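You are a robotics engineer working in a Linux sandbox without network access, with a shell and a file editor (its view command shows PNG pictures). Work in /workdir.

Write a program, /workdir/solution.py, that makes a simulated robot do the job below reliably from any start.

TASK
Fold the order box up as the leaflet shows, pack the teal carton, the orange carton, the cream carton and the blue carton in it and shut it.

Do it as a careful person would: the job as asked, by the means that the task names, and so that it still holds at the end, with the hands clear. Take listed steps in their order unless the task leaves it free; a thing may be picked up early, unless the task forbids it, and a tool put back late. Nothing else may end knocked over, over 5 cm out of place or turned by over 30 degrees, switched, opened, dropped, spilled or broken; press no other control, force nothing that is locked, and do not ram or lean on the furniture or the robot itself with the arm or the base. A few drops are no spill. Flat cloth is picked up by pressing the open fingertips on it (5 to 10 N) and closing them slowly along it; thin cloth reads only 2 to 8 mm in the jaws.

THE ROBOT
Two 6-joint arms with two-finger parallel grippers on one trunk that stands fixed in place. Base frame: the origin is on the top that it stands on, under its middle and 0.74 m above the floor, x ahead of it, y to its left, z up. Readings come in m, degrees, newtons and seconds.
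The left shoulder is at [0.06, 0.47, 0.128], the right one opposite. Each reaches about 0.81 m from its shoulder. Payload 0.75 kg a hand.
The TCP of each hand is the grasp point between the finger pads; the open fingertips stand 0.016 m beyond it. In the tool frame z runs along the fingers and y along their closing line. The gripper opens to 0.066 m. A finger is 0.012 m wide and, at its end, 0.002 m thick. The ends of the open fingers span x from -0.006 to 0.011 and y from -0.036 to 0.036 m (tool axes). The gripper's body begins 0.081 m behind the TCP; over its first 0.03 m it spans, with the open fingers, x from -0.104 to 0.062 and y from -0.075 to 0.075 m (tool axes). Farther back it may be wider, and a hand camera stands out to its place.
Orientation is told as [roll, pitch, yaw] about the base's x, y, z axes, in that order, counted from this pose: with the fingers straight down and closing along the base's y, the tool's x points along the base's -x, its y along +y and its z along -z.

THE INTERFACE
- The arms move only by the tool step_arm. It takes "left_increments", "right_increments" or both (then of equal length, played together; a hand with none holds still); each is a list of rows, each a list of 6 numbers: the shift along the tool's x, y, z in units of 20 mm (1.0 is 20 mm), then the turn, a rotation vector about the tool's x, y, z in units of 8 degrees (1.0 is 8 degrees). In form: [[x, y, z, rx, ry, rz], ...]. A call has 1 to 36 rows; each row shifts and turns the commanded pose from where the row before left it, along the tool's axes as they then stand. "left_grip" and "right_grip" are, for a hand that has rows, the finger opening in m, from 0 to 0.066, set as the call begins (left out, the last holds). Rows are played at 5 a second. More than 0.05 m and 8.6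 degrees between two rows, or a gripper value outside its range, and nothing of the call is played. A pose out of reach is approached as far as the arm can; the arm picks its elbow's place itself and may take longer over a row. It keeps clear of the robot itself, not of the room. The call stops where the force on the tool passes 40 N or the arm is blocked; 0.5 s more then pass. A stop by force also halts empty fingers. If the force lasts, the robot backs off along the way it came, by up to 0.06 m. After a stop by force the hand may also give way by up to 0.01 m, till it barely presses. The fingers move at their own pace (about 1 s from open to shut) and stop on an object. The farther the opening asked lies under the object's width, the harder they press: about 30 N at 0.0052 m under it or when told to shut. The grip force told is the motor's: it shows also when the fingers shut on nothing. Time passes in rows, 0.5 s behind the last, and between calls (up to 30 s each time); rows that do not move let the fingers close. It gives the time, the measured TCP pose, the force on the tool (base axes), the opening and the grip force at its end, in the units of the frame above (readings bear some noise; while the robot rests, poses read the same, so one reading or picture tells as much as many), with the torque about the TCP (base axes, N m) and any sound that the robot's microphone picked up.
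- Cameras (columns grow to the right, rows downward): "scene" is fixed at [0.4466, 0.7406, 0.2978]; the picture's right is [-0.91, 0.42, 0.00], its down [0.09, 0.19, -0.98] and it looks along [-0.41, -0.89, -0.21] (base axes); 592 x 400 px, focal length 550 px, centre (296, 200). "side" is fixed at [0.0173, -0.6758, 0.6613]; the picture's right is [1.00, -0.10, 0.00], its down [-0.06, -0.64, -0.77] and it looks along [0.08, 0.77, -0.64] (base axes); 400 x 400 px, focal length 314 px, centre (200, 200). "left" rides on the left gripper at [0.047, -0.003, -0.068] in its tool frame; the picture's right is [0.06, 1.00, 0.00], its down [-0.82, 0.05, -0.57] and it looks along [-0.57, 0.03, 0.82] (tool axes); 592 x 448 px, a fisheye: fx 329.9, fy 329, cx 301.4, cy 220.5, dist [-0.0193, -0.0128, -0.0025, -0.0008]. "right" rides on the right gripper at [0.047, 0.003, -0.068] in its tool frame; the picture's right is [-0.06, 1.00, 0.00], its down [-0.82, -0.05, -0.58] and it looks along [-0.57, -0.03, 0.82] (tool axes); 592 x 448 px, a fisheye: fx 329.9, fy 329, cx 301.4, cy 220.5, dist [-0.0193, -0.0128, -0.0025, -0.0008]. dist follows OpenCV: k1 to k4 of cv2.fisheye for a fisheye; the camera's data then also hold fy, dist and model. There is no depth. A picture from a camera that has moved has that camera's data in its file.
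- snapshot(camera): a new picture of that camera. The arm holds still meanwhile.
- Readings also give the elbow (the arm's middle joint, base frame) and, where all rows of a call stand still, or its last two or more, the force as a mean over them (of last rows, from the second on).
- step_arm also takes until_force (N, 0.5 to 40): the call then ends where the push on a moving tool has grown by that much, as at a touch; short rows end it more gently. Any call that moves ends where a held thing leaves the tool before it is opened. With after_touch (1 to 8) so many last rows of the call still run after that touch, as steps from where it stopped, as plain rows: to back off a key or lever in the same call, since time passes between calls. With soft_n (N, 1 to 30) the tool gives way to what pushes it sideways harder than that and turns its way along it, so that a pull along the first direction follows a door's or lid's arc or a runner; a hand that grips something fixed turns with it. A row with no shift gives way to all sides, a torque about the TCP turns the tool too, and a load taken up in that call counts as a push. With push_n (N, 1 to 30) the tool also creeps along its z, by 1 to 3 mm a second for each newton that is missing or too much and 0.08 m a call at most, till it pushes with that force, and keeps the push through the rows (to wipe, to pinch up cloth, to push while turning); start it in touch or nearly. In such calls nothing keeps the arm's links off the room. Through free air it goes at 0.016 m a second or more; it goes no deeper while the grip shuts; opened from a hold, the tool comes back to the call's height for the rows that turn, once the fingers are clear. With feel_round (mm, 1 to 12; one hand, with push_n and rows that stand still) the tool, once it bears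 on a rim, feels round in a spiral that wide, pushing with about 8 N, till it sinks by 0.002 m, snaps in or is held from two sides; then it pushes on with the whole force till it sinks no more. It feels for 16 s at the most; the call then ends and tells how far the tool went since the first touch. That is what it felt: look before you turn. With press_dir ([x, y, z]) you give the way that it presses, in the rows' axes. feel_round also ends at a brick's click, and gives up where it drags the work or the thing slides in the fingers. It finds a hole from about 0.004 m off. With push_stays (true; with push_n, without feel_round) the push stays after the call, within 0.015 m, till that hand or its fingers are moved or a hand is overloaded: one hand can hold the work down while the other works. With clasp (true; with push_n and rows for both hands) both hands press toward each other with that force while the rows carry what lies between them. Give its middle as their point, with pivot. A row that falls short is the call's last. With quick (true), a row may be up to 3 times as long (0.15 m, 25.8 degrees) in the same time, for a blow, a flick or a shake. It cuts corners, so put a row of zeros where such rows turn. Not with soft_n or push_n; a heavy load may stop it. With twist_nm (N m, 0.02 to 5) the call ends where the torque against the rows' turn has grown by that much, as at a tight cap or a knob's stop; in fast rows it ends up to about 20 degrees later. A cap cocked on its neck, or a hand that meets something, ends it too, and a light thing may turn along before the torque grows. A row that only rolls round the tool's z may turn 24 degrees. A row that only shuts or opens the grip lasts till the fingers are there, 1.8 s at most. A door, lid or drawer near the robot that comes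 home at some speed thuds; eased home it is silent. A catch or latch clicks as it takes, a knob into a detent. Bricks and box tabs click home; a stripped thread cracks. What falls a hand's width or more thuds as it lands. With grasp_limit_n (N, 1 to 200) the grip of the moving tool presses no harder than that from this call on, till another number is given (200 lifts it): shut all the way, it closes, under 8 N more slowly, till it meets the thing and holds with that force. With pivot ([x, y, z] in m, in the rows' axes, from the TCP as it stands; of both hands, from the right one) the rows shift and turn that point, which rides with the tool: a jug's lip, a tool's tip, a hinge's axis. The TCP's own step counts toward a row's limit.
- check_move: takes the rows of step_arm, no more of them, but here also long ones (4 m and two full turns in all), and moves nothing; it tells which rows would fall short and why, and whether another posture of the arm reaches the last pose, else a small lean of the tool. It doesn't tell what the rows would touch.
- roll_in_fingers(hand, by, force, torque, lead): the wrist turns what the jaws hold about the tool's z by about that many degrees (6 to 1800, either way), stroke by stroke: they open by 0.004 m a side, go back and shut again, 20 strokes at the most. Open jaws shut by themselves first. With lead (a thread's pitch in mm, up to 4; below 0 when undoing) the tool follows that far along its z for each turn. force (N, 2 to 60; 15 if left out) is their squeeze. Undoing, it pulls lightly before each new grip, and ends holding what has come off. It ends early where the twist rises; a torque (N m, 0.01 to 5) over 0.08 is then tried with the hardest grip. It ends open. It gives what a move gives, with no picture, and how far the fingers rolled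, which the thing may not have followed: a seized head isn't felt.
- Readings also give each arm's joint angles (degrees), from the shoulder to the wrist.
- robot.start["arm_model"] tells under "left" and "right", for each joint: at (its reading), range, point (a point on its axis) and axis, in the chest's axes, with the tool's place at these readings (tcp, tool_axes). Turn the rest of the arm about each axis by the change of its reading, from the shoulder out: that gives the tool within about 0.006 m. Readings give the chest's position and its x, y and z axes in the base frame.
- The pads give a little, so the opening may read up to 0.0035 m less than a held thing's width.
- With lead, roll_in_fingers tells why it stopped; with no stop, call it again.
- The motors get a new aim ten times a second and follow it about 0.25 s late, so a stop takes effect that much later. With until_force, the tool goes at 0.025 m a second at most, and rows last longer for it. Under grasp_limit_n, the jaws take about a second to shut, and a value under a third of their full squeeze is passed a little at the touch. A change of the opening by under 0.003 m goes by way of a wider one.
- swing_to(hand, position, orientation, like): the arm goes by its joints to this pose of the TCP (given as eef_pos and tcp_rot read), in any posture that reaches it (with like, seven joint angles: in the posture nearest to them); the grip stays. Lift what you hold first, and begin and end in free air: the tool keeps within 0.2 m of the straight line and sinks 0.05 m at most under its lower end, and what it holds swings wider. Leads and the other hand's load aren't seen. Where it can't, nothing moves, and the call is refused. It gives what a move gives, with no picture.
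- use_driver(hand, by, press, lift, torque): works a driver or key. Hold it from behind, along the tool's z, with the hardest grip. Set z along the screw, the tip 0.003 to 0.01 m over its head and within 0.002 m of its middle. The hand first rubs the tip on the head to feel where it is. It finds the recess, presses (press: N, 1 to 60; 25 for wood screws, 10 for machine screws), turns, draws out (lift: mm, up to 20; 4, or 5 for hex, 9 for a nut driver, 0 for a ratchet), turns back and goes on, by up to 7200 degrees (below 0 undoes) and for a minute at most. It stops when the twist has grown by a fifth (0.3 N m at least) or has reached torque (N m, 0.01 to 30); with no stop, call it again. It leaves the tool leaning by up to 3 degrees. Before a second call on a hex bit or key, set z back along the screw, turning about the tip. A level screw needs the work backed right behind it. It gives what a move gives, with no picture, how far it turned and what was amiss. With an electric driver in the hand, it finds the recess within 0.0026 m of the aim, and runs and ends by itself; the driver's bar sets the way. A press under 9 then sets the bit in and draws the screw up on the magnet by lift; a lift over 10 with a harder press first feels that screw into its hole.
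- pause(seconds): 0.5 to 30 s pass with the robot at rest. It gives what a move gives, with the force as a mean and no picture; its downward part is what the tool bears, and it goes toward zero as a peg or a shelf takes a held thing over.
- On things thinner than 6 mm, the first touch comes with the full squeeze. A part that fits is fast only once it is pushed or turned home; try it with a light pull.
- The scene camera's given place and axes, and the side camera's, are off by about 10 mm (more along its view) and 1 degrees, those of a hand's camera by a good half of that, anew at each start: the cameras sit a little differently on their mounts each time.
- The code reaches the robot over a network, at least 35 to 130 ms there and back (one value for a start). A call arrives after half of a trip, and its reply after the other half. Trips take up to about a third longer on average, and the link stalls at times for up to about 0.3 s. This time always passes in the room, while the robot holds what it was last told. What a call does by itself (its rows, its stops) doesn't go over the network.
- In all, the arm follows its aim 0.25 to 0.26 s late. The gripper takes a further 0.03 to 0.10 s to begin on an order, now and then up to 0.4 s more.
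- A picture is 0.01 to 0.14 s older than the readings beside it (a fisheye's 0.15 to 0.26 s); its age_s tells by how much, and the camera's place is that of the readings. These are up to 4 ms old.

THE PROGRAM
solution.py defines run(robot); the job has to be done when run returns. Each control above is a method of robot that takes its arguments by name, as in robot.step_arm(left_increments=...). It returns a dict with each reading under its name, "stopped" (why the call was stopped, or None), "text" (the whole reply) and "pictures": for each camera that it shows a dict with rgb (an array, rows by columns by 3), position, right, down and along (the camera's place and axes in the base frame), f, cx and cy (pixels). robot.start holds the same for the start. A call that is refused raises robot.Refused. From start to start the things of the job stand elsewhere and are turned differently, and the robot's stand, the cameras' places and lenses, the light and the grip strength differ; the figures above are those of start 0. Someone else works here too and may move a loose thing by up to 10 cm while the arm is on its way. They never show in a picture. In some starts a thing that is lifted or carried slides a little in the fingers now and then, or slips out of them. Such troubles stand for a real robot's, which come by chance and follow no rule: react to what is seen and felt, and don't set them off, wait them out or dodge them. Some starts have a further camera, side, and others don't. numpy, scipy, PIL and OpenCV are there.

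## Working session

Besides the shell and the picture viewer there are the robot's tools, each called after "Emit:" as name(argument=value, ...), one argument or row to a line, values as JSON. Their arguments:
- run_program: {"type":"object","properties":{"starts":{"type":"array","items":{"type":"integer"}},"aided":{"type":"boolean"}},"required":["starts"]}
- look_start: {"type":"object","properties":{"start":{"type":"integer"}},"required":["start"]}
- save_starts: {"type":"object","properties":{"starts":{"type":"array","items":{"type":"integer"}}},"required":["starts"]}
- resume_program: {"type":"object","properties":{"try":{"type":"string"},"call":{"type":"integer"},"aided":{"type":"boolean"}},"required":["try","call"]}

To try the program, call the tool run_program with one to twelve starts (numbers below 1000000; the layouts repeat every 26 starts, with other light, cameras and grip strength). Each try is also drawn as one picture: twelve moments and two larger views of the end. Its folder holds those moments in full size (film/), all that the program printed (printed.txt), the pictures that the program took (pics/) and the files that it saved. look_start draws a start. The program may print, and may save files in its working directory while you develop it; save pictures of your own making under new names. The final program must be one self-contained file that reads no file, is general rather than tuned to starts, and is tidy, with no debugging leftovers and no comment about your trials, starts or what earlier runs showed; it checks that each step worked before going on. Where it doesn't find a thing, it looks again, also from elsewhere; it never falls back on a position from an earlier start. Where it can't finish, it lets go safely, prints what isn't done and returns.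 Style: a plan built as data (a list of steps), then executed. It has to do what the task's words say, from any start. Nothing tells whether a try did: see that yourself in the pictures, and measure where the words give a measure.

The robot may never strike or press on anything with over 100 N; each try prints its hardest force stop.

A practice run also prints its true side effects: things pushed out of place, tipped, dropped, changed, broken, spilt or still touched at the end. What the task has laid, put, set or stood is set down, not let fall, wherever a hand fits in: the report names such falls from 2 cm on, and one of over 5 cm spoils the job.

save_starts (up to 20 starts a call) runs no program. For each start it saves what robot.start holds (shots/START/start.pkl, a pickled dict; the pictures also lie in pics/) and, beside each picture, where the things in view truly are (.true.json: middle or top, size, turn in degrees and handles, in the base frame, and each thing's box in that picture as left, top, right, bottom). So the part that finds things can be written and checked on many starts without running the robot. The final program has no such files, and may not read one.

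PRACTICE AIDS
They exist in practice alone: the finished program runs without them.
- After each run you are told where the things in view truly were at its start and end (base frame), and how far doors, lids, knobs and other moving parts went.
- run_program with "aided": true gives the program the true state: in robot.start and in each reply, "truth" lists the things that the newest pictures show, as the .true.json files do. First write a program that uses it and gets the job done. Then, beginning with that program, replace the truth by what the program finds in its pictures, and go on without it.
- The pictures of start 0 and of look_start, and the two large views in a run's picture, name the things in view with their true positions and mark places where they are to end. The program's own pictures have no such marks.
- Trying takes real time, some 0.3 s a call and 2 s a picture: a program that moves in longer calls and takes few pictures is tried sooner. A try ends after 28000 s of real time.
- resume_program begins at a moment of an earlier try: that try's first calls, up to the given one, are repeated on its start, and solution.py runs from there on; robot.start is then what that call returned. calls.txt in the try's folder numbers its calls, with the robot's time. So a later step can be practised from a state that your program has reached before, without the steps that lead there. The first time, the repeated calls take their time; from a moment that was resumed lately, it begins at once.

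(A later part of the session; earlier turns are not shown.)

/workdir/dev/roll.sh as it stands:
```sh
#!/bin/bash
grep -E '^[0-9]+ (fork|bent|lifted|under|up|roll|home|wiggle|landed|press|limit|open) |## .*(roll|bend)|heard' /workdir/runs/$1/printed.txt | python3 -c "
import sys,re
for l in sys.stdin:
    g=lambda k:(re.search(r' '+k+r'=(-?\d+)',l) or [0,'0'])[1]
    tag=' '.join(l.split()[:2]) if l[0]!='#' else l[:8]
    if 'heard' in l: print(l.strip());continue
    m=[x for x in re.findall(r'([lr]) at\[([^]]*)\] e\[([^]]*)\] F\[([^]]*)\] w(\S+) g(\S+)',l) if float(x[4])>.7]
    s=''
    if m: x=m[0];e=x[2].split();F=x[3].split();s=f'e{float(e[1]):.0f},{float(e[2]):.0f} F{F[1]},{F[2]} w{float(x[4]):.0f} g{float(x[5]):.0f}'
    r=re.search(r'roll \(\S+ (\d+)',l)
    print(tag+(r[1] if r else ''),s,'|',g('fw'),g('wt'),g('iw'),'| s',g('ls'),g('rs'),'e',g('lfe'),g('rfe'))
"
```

```bash
cd /workdir; grep -E '^(24[89]|25[0-9]|260|29[5-9]|34[45]) |^## (227|274|314|325)|use' runs/056_start0/printed.txt | sed -n '/## 227/,/^345/p' | cut -c1-250; echo;  grep -E '^(21[0-9]|22[0-4]) |^## (201)|use' runs/056_start6/printed.txt | sed -n '/## 201/,/^224/p' | cut -c1-220
```

```text
## 227 t=434 cpu=100 bend the front wall up box [0.195, -0.179, 0.002] 41.0 t0 rfe=87 iw=52 wt=3 fw=32 rs=89 lfe=88 rbe=86 ls=88 lbe=86
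   use room 20 r c0 [97  0 28] z[-0.  0. -1.] x[-0. -1. -0.] q5 61
   use room 20 r c2 [ -30 -109   46] z[ 0.   0.7 -0.7] x[ 1. -0. -0.] q5 51 || l c9 [  0 100   3] z[-0.4 -0.2 -0.9] x[-0.5  0.9 -0. ] q5 40 || l c5 [ 60 -66  54] z[-0.6  0.  -0.8] x[-0. -1. -0.] q5 42
248 under r at[-32 -87  41] e[-1.6 -2.2 -0.8] F[ 6 -8 -3] w65.9 g0.1 box [0.199, -0.18, 0.002] 80.0 t0 rfe=87 iw=52 wt=3 fw=31 rs=89? lfe=88 rbe=86 ls=88 lbe=86
249 up r at[-28 -58  77] e[ 1.5 -3.  -1.4] F[  4 -11   3] w66.0 g0.7 box [0.198, -0.18, 0.016] 80.0 t12 rfe=87 iw=51 wt=3 fw=55 rs=89? lfe=88 rbe=86 ls=88 bw=12 lbe=86
250 roll (0.051, 56, 0.057) r at[-30 -63  74] e[-0.4 -3.8 -0.7] F[-6  1  2] w57.7 g4.9 box [0.196, -0.181, 0.018] 79.0 t13 rfe=87 iw=70 wt=4 fw=38 rs=89? lfe=88 rbe=86 ls=88 bw=13 lbe=86
252 roll (0.051, 56, 0.047) r at[-30 -67  72] e[-0.4 -5.1  1. ] F[-3  0 -1] w48.4 g5.2 box [0.195, -0.18, 0.021] 79.0 t15 rfe=87 iw=86 wt=6 fw=19 rs=89? lfe=88 rbe=86 ls=88 bw=15 lbe=86 l=1
253 roll (0.045, 40, 0.047) r at[-30 -60  65] e[-0.3 -3.1  5.3] F[  5 -11   1] w48.1 g4.8 box [0.195, -0.18, 0.018] 79.0 t13 rfe=87 iw=86 wt=6 fw=37 rs=89? lfe=88 rbe=86 ls=88 bw=13 lbe=86
255 roll (0.036, 24, 0.047) r at[-27 -55  53] e[ 2.5 -1.4  7. ] F[-1 -3  1] w46.9 g0.9 box [0.195, -0.18, 0.016] 79.0 t12 rfe=87 iw=56 wt=4 fw=47 rs=89? lfe=88 rbe=86 ls=88 bw=12 lbe=86
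256 roll (0.029, 13, 0.041) r at[-26 -59  38] e[ 3.7 -3.8  4.8] F[ 6 -7 -1] w41.1 g0.6 box [0.196, -0.18, 0.014] 79.0 t10 rfe=87 iw=56 wt=4 fw=52 rs=89? lfe=88 rbe=86 ls=88 bw=10 lbe=86
257 roll (0.025, 6, 0.032) r at[-27 -64  31] e[ 3.  -5.1  3.9] F[ 6 -8  0] w32.5 g0.9 box [0.196, -0.18, 0.012] 79.0 t9 rfe=87 iw=56 wt=4 fw=58 rs=89? lfe=88 rbe=86 ls=88 bw=9 lbe=86
258 roll (0.02, 2, 0.022) r at[-27 -70  26] e[ 3.4 -5.9  6. ] F[ 5 -7 -1] w22.0 g1.6 box [0.196, -0.18, 0.011] 79.0 t8 rfe=88 iw=50 wt=3 fw=62 rs=89? lfe=88 rbe=86 ls=88 bw=8 lbe=86
259 roll (0.016, 0, 0.013) r at[-27 -72  21] e[ 3.1 -3.6  4.5] F[ 1 -2  4] w13.5 g6.4 box [0.197, -0.18, 0.006] 79.0 t4 rfe=88 iw=40 wt=2 fw=71 rs=89? lfe=88 rbe=86 ls=88 bw=4 lbe=86
260 home l at[  0 108   5] e[-0.5  7.4 -0.2] F[-9  0 12] w0.0 g23.0 | r at[-27 -70  19] e[ 3.3 -1.7  2.6] F[2 0 2] w6.4 g10.2 box [0.197, -0.18, 0.004] 79.0 t2 rfe=89 iw=26 fw=80 rs=89? lfe=88 rbe=86 ls=86 bw=2 lbe=86
## 274 t=510 cpu=103 roll the inner wall into its slots box [0.164, -0.231, 0.002] 89.0 t0 rfe=87 iw=46 wt=2 fw=42 rs=89 lfe=89 rbe=86 ls=85 bw=1 lbe=85
   use room 20 r c0 [97  0 28] z[-0.  0. -1.] x[0. 1. 0.] q5 57
   use room 18 r c2 [ -30 -109   46] z[ 0.   0.7 -0.7] x[ 1. -0. -0.] q5 50 || l c9 [  0 100   3] z[-0.4 -0.2 -0.9] x[ 0.8  0.4 -0.5] q5 43 || l c4 [ 78 -66  54] z[-0.5  0.  -0.9] x[-0. -1. -0.] q5 53
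295 under r at[-30 -83  49] e[-0.  -1.2  1.1] F[ 4 -5 -1] w65.9 g0.1 box [0.178, -0.182, 0.002] 80.0 t1 rfe=87 iw=46 wt=3 fw=42 rs=89? lfe=89 rbe=86 ls=85 lbe=85 llw=1?
296 up r at[-30 -57  77] e[ 0.4 -2.4 -1.1] F[ 4 -9  3] w66.0 g0.7 box [0.178, -0.182, 0.011] 80.0 t8 rfe=88 iw=44 fw=72 rs=89? lfe=89 rbe=86 ls=85 bw=8 lbe=85 llw=1?
297 roll (0.051, 56, 0.057) r at[-31 -62  74] e[-0.8 -2.8 -0.9] F[-1 -4  2] w58.4 g9.3 box [0.177, -0.183, 0.006] 80.0 t4 rfe=88 iw=41 wt=-4 fw=76 rs=89? lfe=89 rbe=86 ls=85 bw=4 lbe=85 llw=1?
298 roll (0.051, 56, 0.047) r at[-31 -62  74] e[-0.8 -0.4  3.1] F[-5 -1  8] w47.8 g4.0 box [0.177, -0.183, 0.002] 80.0 t0 rfe=89 iw=24 wt=-6 fw=86 rs=89? lfe=89 rbe=86 ls=85 lbe=85 llw=1?
299 roll (0.045, 40, 0.047) r at[-30 -56  68] e[-0.5  1.2  7.7] F[ 1 -9 12] w48.4 g8.5 box [0.177, -0.183, 0.002] 80.0 t0 rfe=89 iw=38 wt=-4 fw=86 rs=89? lfe=89 rbe=86 ls=85 lbe=85 llw=1?
## 314 t=568 cpu=107 roll the inner wall into its slots box [0.162, -0.179, 0.006] 79.0 t3 rfe=87 iw=42 fw=54 rs=89? lfe=89 rbe=86 ls=85 bw=3 lbe=85 llw=1?
   use room 20 r c0 [97  0 28] z[-0.  0. -1.] x[0. 1. 0.] q5 61
## 325 t=580 cpu=107 roll the inner wall into its slots box [0.078, -0.145, 0.002] 127.0 t0 rfe=87 iw=44 fw=38 rs=88 lfe=89 rbe=86 ls=85 bw=1 lbe=85 llw=1?
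   use room 20 r c3 [-99 -35  28] z[ 0.1  0.3 -1. ] x[-0.   1.   0.3] q5 57
   use room 14 r c2 [ -30 -109   46] z[ 0.   0.7 -0.7] x[ 1. -0. -0.] q5 52 || l c3 [35 40  3] z[-0.3  0.  -1. ] x[-1.  -0.   0.3] q5 60 || l c4 [ 78 -66  54] z[-0.5  0.  -0.9] x[ 0.  1. -0.] q5 52
344 under r at[-31 -83  43] e[-0.7 -0.6 -2.5] F[ 8 -9 -3] w65.9 g0.0 box [0.196, -0.161, 0.001] 81.0 t0 rfe=87 iw=44 fw=39 rs=88 lfe=89 rbe=86 ls=85 bw=1 lbe=85 llw=1?
345 up r at[-29 -53  76] e[ 0.6  2.3 -2.3] F[ 0 -4  2] w66.0 g0.2 box [0.195, -0.161, 0.002] 81.0 t0 rfe=90 iw=44 fw=90 rs=88 lfe=90 rbe=86 ls=85 bw=1 lbe=85 llw=1?

## 201 t=376 cpu=151 bend the front wall up box [0.354, 0.006, 0.002] -1.0 t0 lbe=86 ls=88 lfe=88 rbe=86 rs=90 fw=31 wt=2 iw=54 rfe=87
   use room 20 r c2 [  30 -109   46] z[ 0.   0.7 -0.7] x[-1. -0. -0.] q5 39 || l c3 [ 0 40  3] z[-0.  -0.5 -0.9] x[-0.  -0.9  0.5] q5 37 || l c5 [-78 -66  54] z[ 0.6  0.  -0.8] x[-0. -1. -0.] q5 70
210 under r at[ 31 -86  41] e[ 0.8 -1.   0.1] F[-8 -6  1] w66.0 g0.1 box [0.355, 0.006, 0.001] -1.0 t0 lbe=86 ls=88 lfe=88 rbe=86 rs=90 fw=30 wt=2 iw=54 rfe=87
211 up r at[ 28 -55  77] e[-1.6 -0.3 -1.4] F[ 0 -4  4] w66.0 g0.1 box [0.355, 0.006, 0.001] -1.0 t0 lbe=86 ls=88 lfe=89 rbe=86 rs=90 fw=86 wt=2 iw=54 rfe=89
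212 roll (0.051, 56, 0.057) r at[ 28 -56  76] e[-2.   3.1  1.2] F[2 0 3] w57.0 g0.1 box [0.354, 0.006, 0.001] -1.0 t0 lbe=86 ls=88 lfe=90 rbe=86 rs=90 fw=89 wt=2 iw=54 rfe=90
213 roll (0.051, 56, 0.047) r at[ 27 -58  73] e[-3.1  4.1  2.7] F[2 0 5] w47.1 g0.3 box [0.354, 0.006, 0.001] -1.0 t0 lbe=86 ls=88 lfe=90 rbe=86 rs=90 fw=90 wt=2 iw=54 rfe=90
214 roll (0.045, 40, 0.047) r at[ 27 -52  65] e[-2.7  4.5  4.9] F[ -7 -10   2] w47.1 g0.1 box [0.354, 0.006, 0.001] -1.0 t0 lbe=86 ls=88 lfe=90 rbe=86 rs=90 fw=90 wt=2 iw=56 rfe=90
215 roll (0.036, 24, 0.047) r at[ 29 -49  51] e[-1.1  4.4  5.2] F[ -7 -10   1] w47.1 g0.3 box [0.354, 0.006, 0.001] 0.0 t0 lbe=86 ls=88 lfe=90 rbe=86 rs=90 fw=90 wt=6 iw=82 rfe=90
216 roll (0.029, 13, 0.041) r at[ 30 -51  39] e[-0.3  3.8  5.1] F[-8 -9  2] w41.2 g0.1 box [0.354, 0.006, 0.001] 0.0 t0 lbe=86 ls=88 lfe=90 rbe=86 rs=90 fw=90 wt=9 iw=103 rfe=90
218 roll (0.025, 6, 0.032) r at[ 32 -57  35] e[1.8 2.3 8.2] F[-5 -6 -4] w31.6 g2.7 box [0.354, 0.006, 0.002] 0.0 t0 lbe=86 ls=88 lfe=89 rbe=86 rs=90 fw=85 wt=8 iw=122 rfe=89
219 roll (0.02, 2, 0.022) r at[ 33 -60  38] e[ 3.   4.3 17.7] F[ -9 -11   0] w22.6 g2.6 box [0.355, 0.007, 0.002] 0.0 t0 lbe=86 ls=88 lfe=89 rbe=86 rs=90 fw=88 wt=9 iw=127 rfe=90
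220 roll (0.016, 0, 0.013) r at[ 33 -61  38] e[ 3.   7.1 21.5] F[-9 -9  3] w15.5 g11.7 box [0.355, 0.007, 0.002] 0.0 t0 lbe=86 ls=89 lfe=90 rbe=86 rs=90 fw=90 wt=10 iw=137 rfe=90
221 home l at[-3 39  6] e[-1.5 -1.5  0.3] F[ 2 -5 13] w0.0 g19.4 | r at[ 33 -62  37] e[ 2.9  6.1 21.4] F[ -8 -10   3] w13.3 g24.9 box [0.355, 0.007, 0.002] 0.0 t0 lbe=86 ls=89 lfe=90 rbe=86 rs=90 fw=90 wt=16 iw=137 rfe=9
222 wiggle -12 l at[-3 39  6] e[-1.5 -1.5  0.3] F[ 3 -5 12] w0.0 g19.1 | r at[ 33 -62  37] e[ 2.9  6.  21.2] F[ 6  6 10] w13.0 g25.1 box [0.354, 0.007, 0.002] 0.0 t0 lbe=86 ls=89 lfe=90 rbe=86 rs=90 fw=90 wt=18 iw=136 rf
223 wiggle 8 l at[-3 39  6] e[-1.6 -1.5  0.3] F[ 3 -5 13] w0.0 g19.6 | r at[ 33 -62  38] e[ 3.   6.1 22. ] F[ 1  0 -2] w13.0 g25.3 box [0.354, 0.007, 0.002] 0.0 t0 lbe=86 ls=89 lfe=90 rbe=86 rs=90 fw=90 wt=18 iw=137 rfe=
224 wiggle -16 l at[-3 40  6] e[-1.7 -0.8  0. ] F[ 4 -4 13] w0.0 g19.9 | r at[ 33 -62  38] e[ 3.   5.8 21.6] F[-1 -3  8] w12.4 g24.9 box [0.354, 0.007, 0.002] 0.0 t0 lbe=86 ls=90 lfe=90 rbe=86 rs=90 fw=90 wt=20 iw=136 rf
```

```bash
cd /workdir; for s in 2 3 7; do echo == $s; dev/roll.sh 056_start$s | grep -E 'under|up |roll56|roll24|roll6|home|landed|##|heard' | cut -c1-50; done
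```

```text
== 2
## 204 t  | 32 6 49 | s 89 87 e 88 86
215 under e-1,1 F-5,2 w66 g0 | 32 6 49 | s 89 87 e
216 up e-3,-1 F-9,6 w66 g0 | 68 4 49 | s 89 87 e 8
217 roll56 e-4,-2 F-8,5 w61 g10 | 56 4 65 | s 89 8
218 roll56 e-8,-3 F-9,5 w54 g13 | 40 6 82 | s 89 8
220 roll24 e-3,0 F-12,0 w48 g4 | 62 11 95 | s 89 8
222 roll6 e-0,4 F-10,3 w43 g18 | 68 8 112 | s 89 9
225 home e8,8 F-3,3 w43 g18 | 72 9 113 | s 89 92 e
## 236 t  | 39 8 66 | s 89 89 e 90 86
245 under e-1,-1 F-4,3 w65 g0 | 33 8 66 | s 89 89 
246 up e-2,-4 F-7,5 w66 g1 | 64 7 66 | s 89 89 e 9
247 roll56 e-3,-4 F-6,4 w58 g6 | 53 7 84 | s 89 89
249 roll56 e-6,-4 F-8,-2 w48 g6 | 36 10 101 | s 89
252 roll24 e0,9 F-9,1 w48 g5 | 64 11 100 | s 89 89
254 roll6 e7,21 F-11,7 w43 g20 | 72 6 112 | s 89 9
257 home e12,21 F-4,5 w44 g20 | 76 5 112 | s 89 92
## 268 t  | 41 7 66 | s 89 89 e 90 86
292 under e-2,-1 F-2,4 w66 g0 | 41 7 66 | s 89 89 
293 up e-0,-2 F-4,4 w66 g0 | 84 7 66 | s 89 89 e 9
294 roll56 e3,1 F-1,4 w57 g1 | 86 7 66 | s 89 89 e
295 roll56 e3,-0 F-1,3 w48 g0 | 86 7 66 | s 89 89 
297 roll24 e2,2 F-6,2 w47 g0 | 90 10 82 | s 89 89 
299 roll6 e0,3 F-6,3 w31 g2 | 86 14 122 | s 89 89 
303 home e5,10 F-5,0 w16 g18 | 90 25 134 | s 89 90
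## 314 t  | 52 15 78 | s 89 90 e 89 87
335 under e-0,1 F-4,3 w66 g0 | 52 15 78 | s 89 89 
336 up e1,-1 F-5,4 w66 g0 | 86 15 78 | s 89 89 e 8
337 roll56 e5,1 F0,4 w57 g1 | 88 15 78 | s 89 89 e
338 roll56 e4,1 F0,4 w48 g0 | 88 15 78 | s 89 89 e
340 roll24 e1,1 F-9,2 w48 g1 | 88 15 79 | s 89 89 
342 roll6 e1,3 F-5,2 w35 g1 | 85 21 114 | s 89 89 
346 home e4,12 F-7,0 w14 g20 | 91 31 132 | s 89 90
354 landed e1,12 F-3,4 w9 g15 | 91 55 122 | s 90 9
!! 356 ['heard: click, click']
## 362 t  | 89 86 93 | s 90 90 e 90 90
== 3
## 204 t  | 28 4 56 | s 89 88 e 88 86
213 under e-1,0 F-5,3 w66 g0 | 28 4 56 | s 89 88 e
214 up e-0,-3 F-5,2 w66 g1 | 39 4 56 | s 89 88 e 8
215 roll56 e2,0 F0,3 w56 g2 | 29 4 65 | s 89 88 e 
216 roll56 e2,0 F-2,2 w46 g3 | 16 4 74 | s 89 88 e
218 roll24 e3,2 F-8,0 w47 g1 | 38 4 65 | s 89 88 e
220 roll6 e-2,2 F-12,1 w33 g1 | 53 6 65 | s 89 88 
223 home e6,5 F-3,0 w25 g30 | 70 0 58 | s 89 88 e 
230 landed e-7,-2 F-4,3 w8 g22 | 85 -1 26 | s 89 8
## 239 t  | 48 3 42 | s 89 86 e 89 86
260 under e-1,-0 F-3,3 w65 g0 | 48 3 42 | s 88 86 
261 up e-1,-2 F-6,5 w66 g1 | 69 0 41 | s 88 85 e 8
262 roll56 e-1,-1 F-5,4 w59 g10 | 74 -7 39 | s 88 
263 roll56 e1,-0 F-3,4 w45 g7 | 85 -8 18 | s 88 85
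267 roll24 e5,14 F-9,2 w48 g4 | 88 0 55 | s 88 85 
269 roll6 e11,26 F-8,14 w45 g26 | 87 -4 79 | s 88 
272 home e12,32 F-8,21 w45 g32 | 78 4 87 | s 88 85
## 283 t  | 50 1 58 | s 88 86 e 90 86
304 under e-2,-2 F-2,4 w66 g0 | 50 1 58 | s 88 86 
305 up e-1,-4 F-7,5 w66 g1 | 71 -2 56 | s 88 86 e 
307 roll56 e-2,-1 F-6,0 w58 g5 | 71 -2 47 | s 88 8
308 roll56 e2,5 F-5,1 w48 g14 | 83 -8 32 | s 88 86
311 roll24 e5,14 F-6,7 w48 g9 | 89 0 59 | s 88 86 
313 roll6 e12,25 F-8,17 w46 g30 | 89 -6 82 | s 88 
316 home e5,21 F-10,16 w44 g32 | 71 4 110 | s 88 8
## 327 t  | 50 1 63 | s 88 86 e 90 86
348 under e-2,-0 F-5,2 w66 g0 | 50 1 63 | s 88 86 
349 up e1,-1 F-3,3 w66 g1 | 89 1 63 | s 88 86 e 90
350 roll56 e2,-0 F0,3 w57 g0 | 89 1 63 | s 88 86 e
351 roll56 e3,2 F0,5 w47 g0 | 90 1 63 | s 88 86 e 
353 roll24 e3,4 F-7,1 w47 g0 | 89 4 83 | s 88 86 e
356 roll6 e2,5 F0,-3 w30 g3 | 89 7 124 | s 87 86 e
359 home e4,16 F-3,7 w12 g33 | 90 38 126 | s 88 87
366 landed e2,14 F3,9 w9 g16 | 90 57 121 | s 88 88
!! 368 ['heard: click, click']
## 374 t  | 89 85 94 | s 89 89 e 90 90
== 7
## 209 t  | 30 4 52 | s 89 89 e 88 88
218 under e-1,0 F-5,3 w66 g0 | 30 4 52 | s 89 89 e
219 up e-3,-1 F-7,5 w66 g0 | 62 3 52 | s 89 89 e 8
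221 roll56 e-6,-3 F-4,-1 w57 g2 | 41 5 64 | s 89 8
223 roll56 e-9,2 F-5,0 w48 g9 | 24 3 70 | s 89 89 
226 roll24 e2,12 F-9,1 w47 g0 | 45 4 64 | s 89 89 
228 roll6 e-1,10 F-14,0 w30 g1 | 56 4 59 | s 89 89
232 home e4,11 F-4,-2 w8 g28 | 78 -2 28 | s 89 87 
238 landed e1,9 F-4,1 w5 g15 | 90 -1 17 | s 89 86 
## 247 t  | 50 4 36 | s 75 86 e 78 86
267 under e-2,-3 F-6,2 w66 g0 | 50 4 36 | s 75 86 
268 up e1,-0 F-3,5 w66 g0 | 79 4 37 | s 75 86 e 86
270 roll56 e1,-1 F-4,-2 w58 g2 | 72 -2 41 | s 75 8
272 roll56 e3,5 F-3,-1 w44 g7 | 84 -2 31 | s 75 86
274 roll24 e11,22 F-11,12 w47 g0 | 91 0 38 | s 75 
277 roll6 e16,34 F-9,19 w40 g27 | 89 2 54 | s 75 8
280 home e15,41 F-13,26 w40 g27 | 77 5 69 | s 75 8
## 290 t  | 51 1 50 | s 76 85 e 89 88
310 under e-2,-2 F-6,2 w66 g0 | 51 1 50 | s 76 85 
311 up e1,-1 F-2,4 w66 g1 | 87 1 49 | s 76 85 e 89
312 roll56 e2,-1 F2,2 w57 g0 | 87 1 49 | s 76 85 e
313 roll56 e3,1 F1,4 w47 g0 | 88 1 49 | s 76 85 e 
315 roll24 e6,6 F-7,5 w47 g2 | 91 6 78 | s 77 84 e
317 roll6 e6,7 F-6,8 w32 g4 | 90 14 113 | s 83 84 
320 home e7,15 F-1,19 w14 g27 | 90 37 125 | s 87 8
327 landed e4,12 F-1,18 w8 g15 | 90 60 119 | s 88 
!! 328 ['heard: click, click']
## 335 t  | 89 89 90 | s 89 89 e 90 90
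```

```bash
cd /workdir; cat > dev/shut.sh <<'EOF'
#!/bin/bash
sed -n '/## .*pack the blue/,$p' /workdir/runs/$1/printed.txt | python3 -c "
import sys,re
n=0
for l in sys.stdin:
    if 'use room' in l: print(l.rstrip()[:170]);continue
    if not re.match(r'\d+ (push|ready|tuck|out|stop)|##',l): continue
    g=lambda k:(re.search(r' '+k+r'=(-?\d+\??)',l) or [0,'0'])[1]
    tag=' '.join(l.split()[:2])
    m=re.findall(r'([lr]) at\[([^]]*)\] e\[([^]]*)\] F\[([^]]*)\] w(\S+) g(\S+)',l)
    s=' '.join(f\"{x[0]}({','.join(x[1].split()[1:])}) e{','.join(f'{float(e):.0f}' for e in x[2].split())} F{','.join(x[3].split()[1:])}\" for x in m)
    b=re.search(r'box \[(\S+), (\S+), (\S+)\] (\S+) (t\d+)',l)
    print(tag,s,'|',b[1],b[2],b[4],b[5],'bw',g('bw'),'l',g('l'),'lf',g('lf'),'w',g('llw'),g('rlw'),'be',g('lbe'),g('rbe'))
    n+= l.startswith('##') and 'shut' in l
    if n>=${2:-1}: break
"
EOF
chmod +x dev/shut.sh; for s in 0 1 2 3 6 7; do echo == $s; dev/shut.sh 056_start$s; done
```

```text
== 0
## 567  | 0.218 -0.08 -159.0 t0 bw 43 l 9 lf 62? w 93 94? be 86 86
   use room 20 r c0 [  0 230  71] z[ 0.  -0.8 -0.6] x[-0.   0.6 -0.8] q5 44 || l c5 [  0 -78  35] z[-0.5  0.6 -0.6] x[ 0.8  0.4 -0.4] q5 49
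575 push l(-76,36) e2,2,1 F-6,3 r(79,148) e-0,2,-0 F3,-2 | 0.218 -0.08 -159.0 t0 bw 43? l 13 lf 62 w 93 94 be 86? 86?
576 push l(-76,36) e2,2,1 F-5,2 r(27,82) e-1,2,-1 F5,3 | 0.218 -0.08 -159.0 t0 bw 90 l 55 lf 62 w 93 94 be 86? 86?
577 ready l(-110,65) e1,-0,-2 F-6,0 r(27,82) e-2,2,-1 F4,2 | 0.218 -0.08 -159.0 t0 bw 90 l 56 lf 62 w 93 94 be 86? 86?
578 ready l(-112,64) e-0,-2,-4 F-9,-1 r(24,77) e-2,1,-0 F5,3 | 0.218 -0.079 -159.0 t0 bw 90 l 62 lf 62 w 93 94 be 86? 86?
579 tuck l(-91,67) e2,1,1 F-12,-1 r(24,77) e-2,1,-0 F5,2 | 0.218 -0.079 -159.0 t0 bw 90 l 62 lf 62 w 93 94 be 86? 86?
580 tuck l(-72,60) e1,2,-1 F9,-2 r(24,76) e-2,1,-1 F3,3 | 0.218 -0.079 -159.0 t0 bw 90 l 62 lf 85 w 93 94 be 86? 86?
581 tuck l(-58,57) e0,1,-2 F9,-4 r(24,76) e-2,1,-1 F6,4 | 0.218 -0.079 -159.0 t0 bw 90 l 62 lf 102 w 93 94 be 86? 86?
582 tuck l(-58,56) e0,0,-3 F7,-5 r(23,76) e-2,3,3 F9,13 | 0.218 -0.079 -159.0 t0 bw 90 l 63 lf 101 w 93 94 be 86? 86?
583 tuck l(-59,56) e-0,-1,-4 F4,-5 r(22,76) e-3,3,7 F13,18 | 0.219 -0.078 -159.0 t0 bw 91 l 63 lf 102 w 93 94 be 86? 86?
584 tuck l(-63,53) e-2,2,-6 F12,-1 r(20,75) e-5,2,11 F12,21 | 0.22 -0.075 -159.0 t0 bw 91 l 64 lf 100 w 93 94 be 86? 86?
585 out l(-97,63) e0,1,-0 F10,-2 r(17,66) e-5,-0,2 F0,5 | 0.219 -0.072 -159.0 t0 bw 88 l 78 lf 49 w 93? 94? be 89 89
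586 push r(18,60) e-1,1,-1 F-1,5 | 0.219 -0.073 -159.0 t0 bw 88 l 85 lf 49 w 93? 94? be 89 89
587 push r(17,59) e-1,-0,1 F-1,10 | 0.219 -0.073 -159.0 t0 bw 90 l 85 lf 47 w 93? 94? be 90 90
588 push r(16,58) e-2,-2,3 F1,13 | 0.219 -0.073 -159.0 t0 bw 90 l 85 lf 42 w 93? 94? be 90 90
589 push r(16,58) e-1,-2,6 F2,16 | 0.219 -0.073 -159.0 t0 bw 91 l 85 lf 37 w 93? 94? be 90 90
590 push r(16,57) e-1,-2,8 F2,20 | 0.219 -0.073 -159.0 t0 bw 91 l 86 lf 31 w 93? 94? be 90 90
591 push r(16,57) e-2,-2,11 F5,22 | 0.219 -0.072 -159.0 t0 bw 91 l 86 lf 26 w 93? 94? be 90 90
592 push r(15,57) e-2,-2,14 F7,25 | 0.219 -0.072 -159.0 t0 bw 91 l 87 lf 23 w 93? 94? be 90 90
## 597  | 0.219 -0.072 -159.0 t0 bw 52 l 52 lf 38 w 93 94 be 90? 90?
== 1
## 491  | 0.22 -0.084 -161.0 t0 bw 43 l 9 lf 61? w 93 94? be 88 88
   use room 20 r c0 [  0 230  71] z[ 0.  -0.8 -0.6] x[-0.   0.6 -0.8] q5 43 || l c5 [  0 -78  35] z[-0.5  0.6 -0.6] x[ 0.8  0.4 -0.4] q5 48
499 push l(-78,36) e1,0,1 F-7,1 r(79,147) e-0,2,-1 F4,-1 | 0.22 -0.084 -161.0 t0 bw 43? l 13 lf 61 w 93 94 be 88? 88?
500 push l(-77,36) e1,0,1 F-6,2 r(26,82) e-0,1,-1 F5,2 | 0.22 -0.084 -161.0 t0 bw 90 l 56 lf 61 w 93 94 be 88? 88?
501 ready l(-112,64) e1,-2,-2 F-6,2 r(26,81) e-0,0,-2 F2,2 | 0.22 -0.084 -161.0 t0 bw 90 l 57 lf 61 w 93 94 be 88? 88?
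502 ready l(-111,67) e1,-1,-1 F-3,-5 r(24,78) e-0,1,-1 F5,4 | 0.22 -0.084 -161.0 t0 bw 90 l 61 lf 61 w 93 94 be 88? 88?
503 tuck l(-93,66) e3,-1,-0 F-14,-1 r(24,77) e0,1,-2 F6,2 | 0.22 -0.083 -161.0 t0 bw 90 l 61 lf 62 w 93 94 be 88? 88?
504 tuck l(-73,60) e2,0,-2 F11,-2 r(24,77) e-0,1,-1 F5,2 | 0.22 -0.083 -161.0 t0 bw 90 l 61 lf 88 w 93 94 be 88? 88?
505 tuck l(-58,56) e1,0,-3 F10,-4 r(24,77) e-0,1,-1 F6,3 | 0.22 -0.083 -161.0 t0 bw 90 l 61 lf 105 w 93 94 be 88? 88?
506 tuck l(-58,56) e1,-0,-3 F9,-6 r(23,76) e-0,2,2 F10,11 | 0.22 -0.083 -161.0 t0 bw 90 l 62 lf 105 w 93 94 be 88? 88?
507 tuck l(-60,55) e1,-2,-5 F5,-6 r(22,76) e-1,3,6 F13,17 | 0.22 -0.082 -161.0 t0 bw 91 l 62 lf 105 w 93 94 be 88? 88?
508 tuck l(-65,52) e-1,-0,-8 F13,-2 r(19,75) e-3,1,9 F11,19 | 0.221 -0.08 -161.0 t0 bw 91 l 64 lf 102 w 93 94 be 88? 88?
509 out l(-99,61) e-1,-0,-2 F11,-4 r(16,69) e-4,-2,4 F1,7 | 0.221 -0.077 -161.0 t0 bw 89 l 74 lf 43 w 93 94? be 90 88?
510 push r(17,66) e-4,-1,4 F-1,13 | 0.221 -0.077 -161.0 t0 bw 87 l 78 lf 38 w 93? 94? be 89 89
511 push r(17,64) e-3,-0,5 F0,13 | 0.221 -0.077 -161.0 t0 bw 86 l 81 lf 30 w 93? 94? be 89 89
512 push r(17,63) e-4,-1,7 F1,17 | 0.221 -0.077 -160.0 t0 bw 86 l 83 lf 24 w 93? 94? be 89 89
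513 push r(17,57) e-3,-0,4 F-2,12 | 0.221 -0.079 -160.0 t0 bw 87 l 89 lf -8 w 93? 94? be 89 89
514 push r(17,54) e-3,-0,4 F1,15 | 0.221 -0.079 -160.0 t0 bw 87 l 92 lf -19 w 93? 94? be 89 89
## 519  | 0.221 -0.081 -160.0 t0 bw 52 l 54 lf -1 w 91 92 be 89? 89?
== 2
## 547  | 0.34 -0.081 19.0 t0 bw 44 l 9 lf 62 w 95 98? be 88 88?
   use room 20 l c2 [  0 229  73] z[-0.3 -0.7 -0.6] x[-0.9  0.3 -0. ] q5 36 || r c0 [  0 -78  35] z[ 0.   0.7 -0.7] x[-0.   0.7  0.7] q5 57
555 push l(78,148) e1,2,-0 F11,-2 r(-79,35) e-1,-1,-0 F-1,3 | 0.34 -0.081 19.0 t0 bw 44? l 14 lf 62 w 95 98 be 88? 88?
556 push l(27,83) e1,1,-1 F10,2 r(-79,34) e-1,-1,-1 F-1,2 | 0.34 -0.081 19.0 t0 bw 90 l 55 lf 62 w 95? 98 be 88? 90
557 ready l(27,82) e1,1,-1 F11,2 r(-112,67) e1,1,1 F-1,2 | 0.34 -0.081 19.0 t0 bw 90 l 55 lf 62 w 95? 98 be 88? 90
558 ready l(24,77) e1,2,-1 F11,2 r(-113,66) e1,1,1 F0,3 | 0.34 -0.081 19.0 t0 bw 90 l 62 lf 62 w 95? 98 be 88? 90
559 tuck l(24,77) e1,1,-1 F11,2 r(-93,65) e-1,2,2 F-4,0 | 0.34 -0.081 19.0 t0 bw 90 l 62 lf 62 w 95? 98 be 88? 90
560 tuck l(24,77) e1,1,-1 F10,5 r(-76,59) e-1,0,-0 F-1,3 | 0.34 -0.081 19.0 t0 bw 90 l 62 lf 74 w 95? 98 be 88? 90
561 tuck l(24,77) e1,2,-1 F9,6 r(-64,56) e-0,-4,-1 F-4,2 | 0.34 -0.081 19.0 t0 bw 90 l 61 lf 85 w 95? 98 be 88? 90
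562 tuck l(24,77) e1,4,4 F16,11 r(-63,56) e-1,-3,-1 F-4,2 | 0.34 -0.081 19.0 t0 bw 90 l 61 lf 86 w 95? 98 be 88? 90
563 tuck l(23,77) e2,4,8 F21,13 r(-64,56) e0,-4,-1 F-4,2 | 0.341 -0.082 19.0 t0 bw 91 l 61 lf 87 w 95? 98 be 88? 91
564 tuck l(19,77) e3,2,13 F20,14 r(-68,56) e1,-2,-1 F-2,-4 | 0.343 -0.085 19.0 t0 bw 91 l 61 lf 87 w 95? 98 be 88? 92
565 out l(17,69) e3,-0,6 F-1,1 r(-99,62) e0,1,1 F2,-3 | 0.343 -0.085 19.0 t0 bw 90 l 70 lf 49 w 95? 98 be 88? 90
566 push l(19,57) e2,2,-3 F0,5 | 0.343 -0.085 19.0 t0 bw 88 l 85 lf 49 w 95? 98 be 88? 90
567 push l(19,56) e2,2,-1 F-4,7 | 0.343 -0.085 19.0 t0 bw 89 l 85 lf 48 w 95? 98 be 88? 90
568 push l(18,56) e2,1,2 F0,9 | 0.343 -0.085 19.0 t0 bw 90 l 85 lf 46 w 95? 98 be 88? 90
569 push l(17,55) e2,-0,4 F-1,10 | 0.343 -0.085 19.0 t0 bw 90 l 85 lf 43 w 95? 98 be 88? 90
570 push l(17,55) e2,-0,7 F0,11 | 0.343 -0.085 19.0 t0 bw 90 l 85 lf 40 w 95? 98 be 88? 90
571 push l(17,54) e2,-0,9 F2,15 | 0.343 -0.085 19.0 t0 bw 91 l 85 lf 36 w 95? 98 be 88? 90
572 push l(17,54) e2,-0,10 F0,16 | 0.343 -0.086 19.0 t0 bw 91 l 86 lf 33 w 95? 98 be 88? 92
## 577  | 0.343 -0.086 19.0 t0 bw 52 l 51 lf 49 w 95 98 be 88? 92?
== 3
## 555  | 0.341 -0.08 19.0 t0 bw 44 l 9 lf 60 w 95 90 be 88 89
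   use room 20 r c0 [-37 -24  12] z[ 0.  0. -1.] x[-0.  1.  0.] q5 60
   use room 20 r c0 [-218  -93   43] z[ 0.  0. -1.] x[-0.3 -1.   0. ] q5 54
## 571  | 0.341 -0.08 19.0 t0 bw 44 l 9 lf 60 w 95 90? be 88 89
   use room 20 l c2 [  0 229  73] z[-0.3 -0.7 -0.6] x[-0.9  0.3 -0. ] q5 36 || r c0 [  0 -76  35] z[ 0.   0.7 -0.7] x[-1.  0.  0.] q5 57
579 push l(79,146) e1,2,-2 F10,-1 r(-77,34) e0,-1,-2 F0,2 | 0.341 -0.08 19.0 t0 bw 44? l 14 lf 60 w 95 90 be 88? 89?
580 push l(28,82) e1,2,-2 F11,2 r(-77,33) e-1,-1,-2 F0,2 | 0.341 -0.08 19.0 t0 bw 90 l 55 lf 60 w 95? 90 be 88? 90
581 ready l(28,82) e1,2,-2 F8,2 r(-111,67) e0,-1,0 F-1,4 | 0.341 -0.08 19.0 t0 bw 90 l 56 lf 60 w 95? 90 be 88? 90
582 ready l(25,76) e1,2,-2 F11,2 r(-111,65) e0,-1,-0 F-2,3 | 0.341 -0.08 19.0 t0 bw 90 l 62 lf 60 w 95? 90 be 88? 90
583 tuck l(25,76) e2,2,-2 F9,3 r(-91,65) e-0,1,0 F-5,-1 | 0.341 -0.08 19.0 t0 bw 90 l 62 lf 60 w 95? 90 be 88? 90
584 tuck l(25,76) e1,2,-2 F9,6 r(-76,59) e1,-3,-1 F0,-2 | 0.341 -0.08 19.0 t0 bw 90 l 62 lf 78 w 95? 90 be 88? 90
585 tuck l(25,77) e1,2,-1 F11,6 r(-60,54) e1,-4,-3 F-2,0 | 0.341 -0.08 19.0 t0 bw 90 l 60 lf 96 w 95? 90 be 88? 90
586 tuck l(23,77) e2,3,3 F16,11 r(-60,54) e0,-3,-3 F-3,0 | 0.342 -0.082 18.0 t0 bw 91 l 60 lf 98 w 95? 90 be 88? 90
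587 tuck l(20,77) e1,2,7 F16,14 r(-61,53) e-0,-4,-5 F-3,-2 | 0.343 -0.084 18.0 t0 bw 91 l 61 lf 101 w 95? 90 be 88? 90
588 tuck l(18,70) e2,0,5 F11,11 r(-63,53) e-2,0,-5 F0,-8 | 0.343 -0.085 18.0 t0 bw 90 l 68 lf 106 w 95? 90 be 88? 90
589 out l(19,60) e2,2,-4 F-3,-2 r(-96,62) e-1,0,1 F3,-2 | 0.343 -0.084 18.0 t0 bw 86 l 84 lf 92 w 95? 90 be 88? 89
590 push l(19,57) e2,1,-4 F1,5 | 0.343 -0.084 18.0 t0 bw 87 l 86 lf 91 w 95? 90 be 88? 89
591 push l(18,56) e2,1,-2 F-3,7 | 0.343 -0.084 18.0 t0 bw 87 l 87 lf 91 w 95? 90 be 88? 89
592 push l(19,52) e1,1,-3 F-2,6 | 0.343 -0.084 18.0 t0 bw 87 l 91 lf 88 w 95? 89 be 88? 89
## 597  | 0.342 -0.084 18.0 t0 bw 87 l 92 lf 87 w 95? 89? be 89 89
== 6
## 447  | 0.358 -0.062 21.0 t0 bw 43 l 9 lf 49 w 95 92? be 87 87
   use room 20 l c2 [  0 229  73] z[-0.3 -0.7 -0.6] x[-0.9  0.3 -0. ] q5 37 || r c0 [  0 -76  35] z[ 0.   0.7 -0.7] x[-1.  0.  0.] q5 60
455 push l(78,147) e0,2,-1 F10,-1 r(-76,34) e0,-0,-1 F-1,3 | 0.358 -0.062 21.0 t0 bw 43? l 13 lf 49 w 95 92 be 87? 87?
456 push l(28,80) e0,2,-3 F11,3 r(-76,33) e-0,-0,-2 F-1,3 | 0.358 -0.062 21.0 t0 bw 90 l 57 lf 49 w 95? 92 be 87? 90
457 ready l(27,80) e0,2,-4 F9,2 r(-109,66) e-0,1,0 F0,2 | 0.358 -0.062 21.0 t0 bw 90 l 57 lf 49 w 95? 92 be 87? 90
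458 ready l(25,76) e0,2,-4 F11,2 r(-109,66) e-0,1,-0 F-1,3 | 0.358 -0.062 21.0 t0 bw 90 l 62 lf 49 w 95? 92 be 87? 90
459 tuck l(25,75) e0,2,-5 F11,2 r(-93,65) e-0,-0,0 F-5,0 | 0.358 -0.062 21.0 t0 bw 90 l 62 lf 51 w 95? 92 be 87? 90
460 tuck l(25,76) e0,3,-5 F11,5 r(-77,58) e1,-4,-1 F-1,-4 | 0.358 -0.062 21.0 t0 bw 90 l 62 lf 74 w 95? 92 be 87? 90
461 tuck l(25,77) e1,2,-4 F10,5 r(-60,55) e0,-3,-3 F-3,1 | 0.358 -0.062 21.0 t0 bw 90 l 61 lf 94 w 95? 92 be 87? 90
462 tuck l(24,76) e1,3,0 F17,11 r(-60,54) e0,-3,-4 F-3,-1 | 0.359 -0.064 21.0 t0 bw 91 l 61 lf 97 w 95? 92 be 87? 90
463 tuck l(21,77) e1,2,5 F17,13 r(-60,54) e0,-4,-4 F-3,0 | 0.36 -0.066 21.0 t0 bw 91 l 61 lf 101 w 95? 92 be 87? 90
464 tuck l(20,75) e1,2,8 F17,15 r(-67,52) e0,-4,-6 F-1,-8 | 0.36 -0.067 21.0 t0 bw 91 l 63 lf 93 w 95? 92 be 87? 90
465 out l(17,70) e1,-0,4 F-9,3 r(-97,62) e-0,-0,-0 F3,-2 | 0.361 -0.069 21.0 t0 bw 90 l 70 lf 47 w 95? 92 be 87? 90
466 push l(17,63) e0,-0,1 F-1,10 | 0.361 -0.069 21.0 t0 bw 90 l 76 lf 40 w 95? 92 be 87? 90
467 push l(17,62) e1,-1,2 F-1,10 | 0.361 -0.069 21.0 t0 bw 90 l 78 lf 33 w 95? 92 be 87? 90
468 push l(17,60) e0,-1,3 F-1,11 | 0.361 -0.069 21.0 t0 bw 90 l 80 lf 25 w 95? 92 be 87? 90
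469 push l(17,58) e1,-1,5 F0,12 | 0.361 -0.069 21.0 t0 bw 89 l 82 lf 16 w 95? 92 be 87? 90
470 push l(17,53) e1,-1,2 F-2,9 | 0.361 -0.069 21.0 t0 bw 88 l 90 lf -14 w 95? 92? be 90 90
## 475  | 0.361 -0.068 21.0 t0 bw 52 l 53 lf 2 w 95 92 be 90? 90?
== 7
## 621  | 0.299 -0.095 40.0 t0 bw 43 l 8 lf 62 w 92 97? be 89 89
   use room 20 l c2 [  0 229  73] z[ 0.3 -0.7 -0.6] x[-0.9 -0.3 -0. ] q5 47 || r c3 [  0 -77  35] z[ 0.3  0.7 -0.7] x[-1.   0.2 -0.2] q5 42
629 push l(78,147) e-2,2,-1 F11,-2 r(-78,35) e-1,-1,0 F-1,4 | 0.299 -0.095 40.0 t0 bw 43? l 13 lf 62 w 92 97 be 89? 89?
630 push l(28,83) e-2,2,-1 F10,3 r(-78,35) e-2,-1,-0 F-1,4 | 0.299 -0.095 40.0 t0 bw 90 l 54 lf 62 w 92 97? be 90 89?
631 ready l(28,82) e-2,2,-1 F7,2 r(-111,67) e-1,-1,1 F-1,3 | 0.299 -0.095 40.0 t0 bw 90 l 55 lf 62 w 92 97 be 90 89?
632 ready l(24,76) e-2,2,-2 F12,1 r(-111,66) e-1,-1,1 F-2,4 | 0.299 -0.095 40.0 t0 bw 90 l 62 lf 62 w 92 97 be 90 89?
633 tuck l(24,76) e-2,2,-2 F12,2 r(-92,64) e-2,0,-0 F-2,3 | 0.299 -0.095 40.0 t0 bw 90 l 62 lf 62 w 92 97? be 90 89?
634 tuck l(24,76) e-2,2,-1 F11,4 r(-74,59) e-0,-1,-1 F-1,2 | 0.299 -0.095 40.0 t0 bw 90 l 62 lf 82 w 92 97? be 90 89?
635 tuck l(24,77) e-3,2,-1 F11,5 r(-59,55) e-1,-2,-2 F-2,1 | 0.299 -0.095 40.0 t0 bw 90 l 61 lf 99 w 92 97? be 90 89?
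636 tuck l(24,76) e-3,3,3 F17,10 r(-59,55) e-2,-1,-2 F-2,1 | 0.299 -0.096 40.0 t0 bw 91 l 61 lf 100 w 92 97? be 90 89?
637 tuck l(21,77) e-4,2,8 F17,12 r(-59,54) e-2,-1,-4 F-3,-1 | 0.301 -0.099 40.0 t0 bw 91 l 62 lf 105 w 92 97? be 90 89?
638 tuck l(18,75) e-5,0,11 F16,15 r(-65,51) e-4,-2,-6 F-2,-4 | 0.301 -0.101 40.0 t0 bw 91 l 63 lf 99 w 92 97? be 90 89?
639 out l(18,68) e-5,0,5 F-5,2 r(-97,60) e-1,0,-1 F2,0 | 0.301 -0.102 40.0 t0 bw 88 l 74 lf 57 w 92? 97? be 89 89
640 push l(19,59) e-4,1,-1 F-3,7 | 0.301 -0.102 40.0 t0 bw 87 l 85 lf 56 w 92? 97? be 89 89
641 push l(18,58) e-4,0,1 F-4,8 | 0.301 -0.102 40.0 t0 bw 87 l 85 lf 52 w 92? 97? be 89 89
642 push l(18,57) e-4,0,3 F-3,8 | 0.301 -0.102 40.0 t0 bw 88 l 86 lf 48 w 92? 97? be 89 89
643 push l(17,57) e-4,-1,6 F-2,9 | 0.301 -0.102 40.0 t0 bw 88 l 86 lf 44 w 92? 97? be 90 90
644 push l(16,56) e-4,-1,8 F-2,12 | 0.301 -0.102 40.0 t0 bw 89 l 86 lf 41 w 92? 97? be 90 90
645 push l(15,55) e-4,-2,10 F-2,12 | 0.301 -0.102 40.0 t0 bw 90 l 85 lf 39 w 92? 97? be 90 90
646 push l(15,55) e-4,-2,13 F-2,14 | 0.301 -0.102 40.0 t0 bw 91 l 86 lf 35 w 92? 97? be 90 90
## 651  | 0.302 -0.102 40.0 t0 bw 52 l 51 lf 50 w 92 97 be 90? 90?
```

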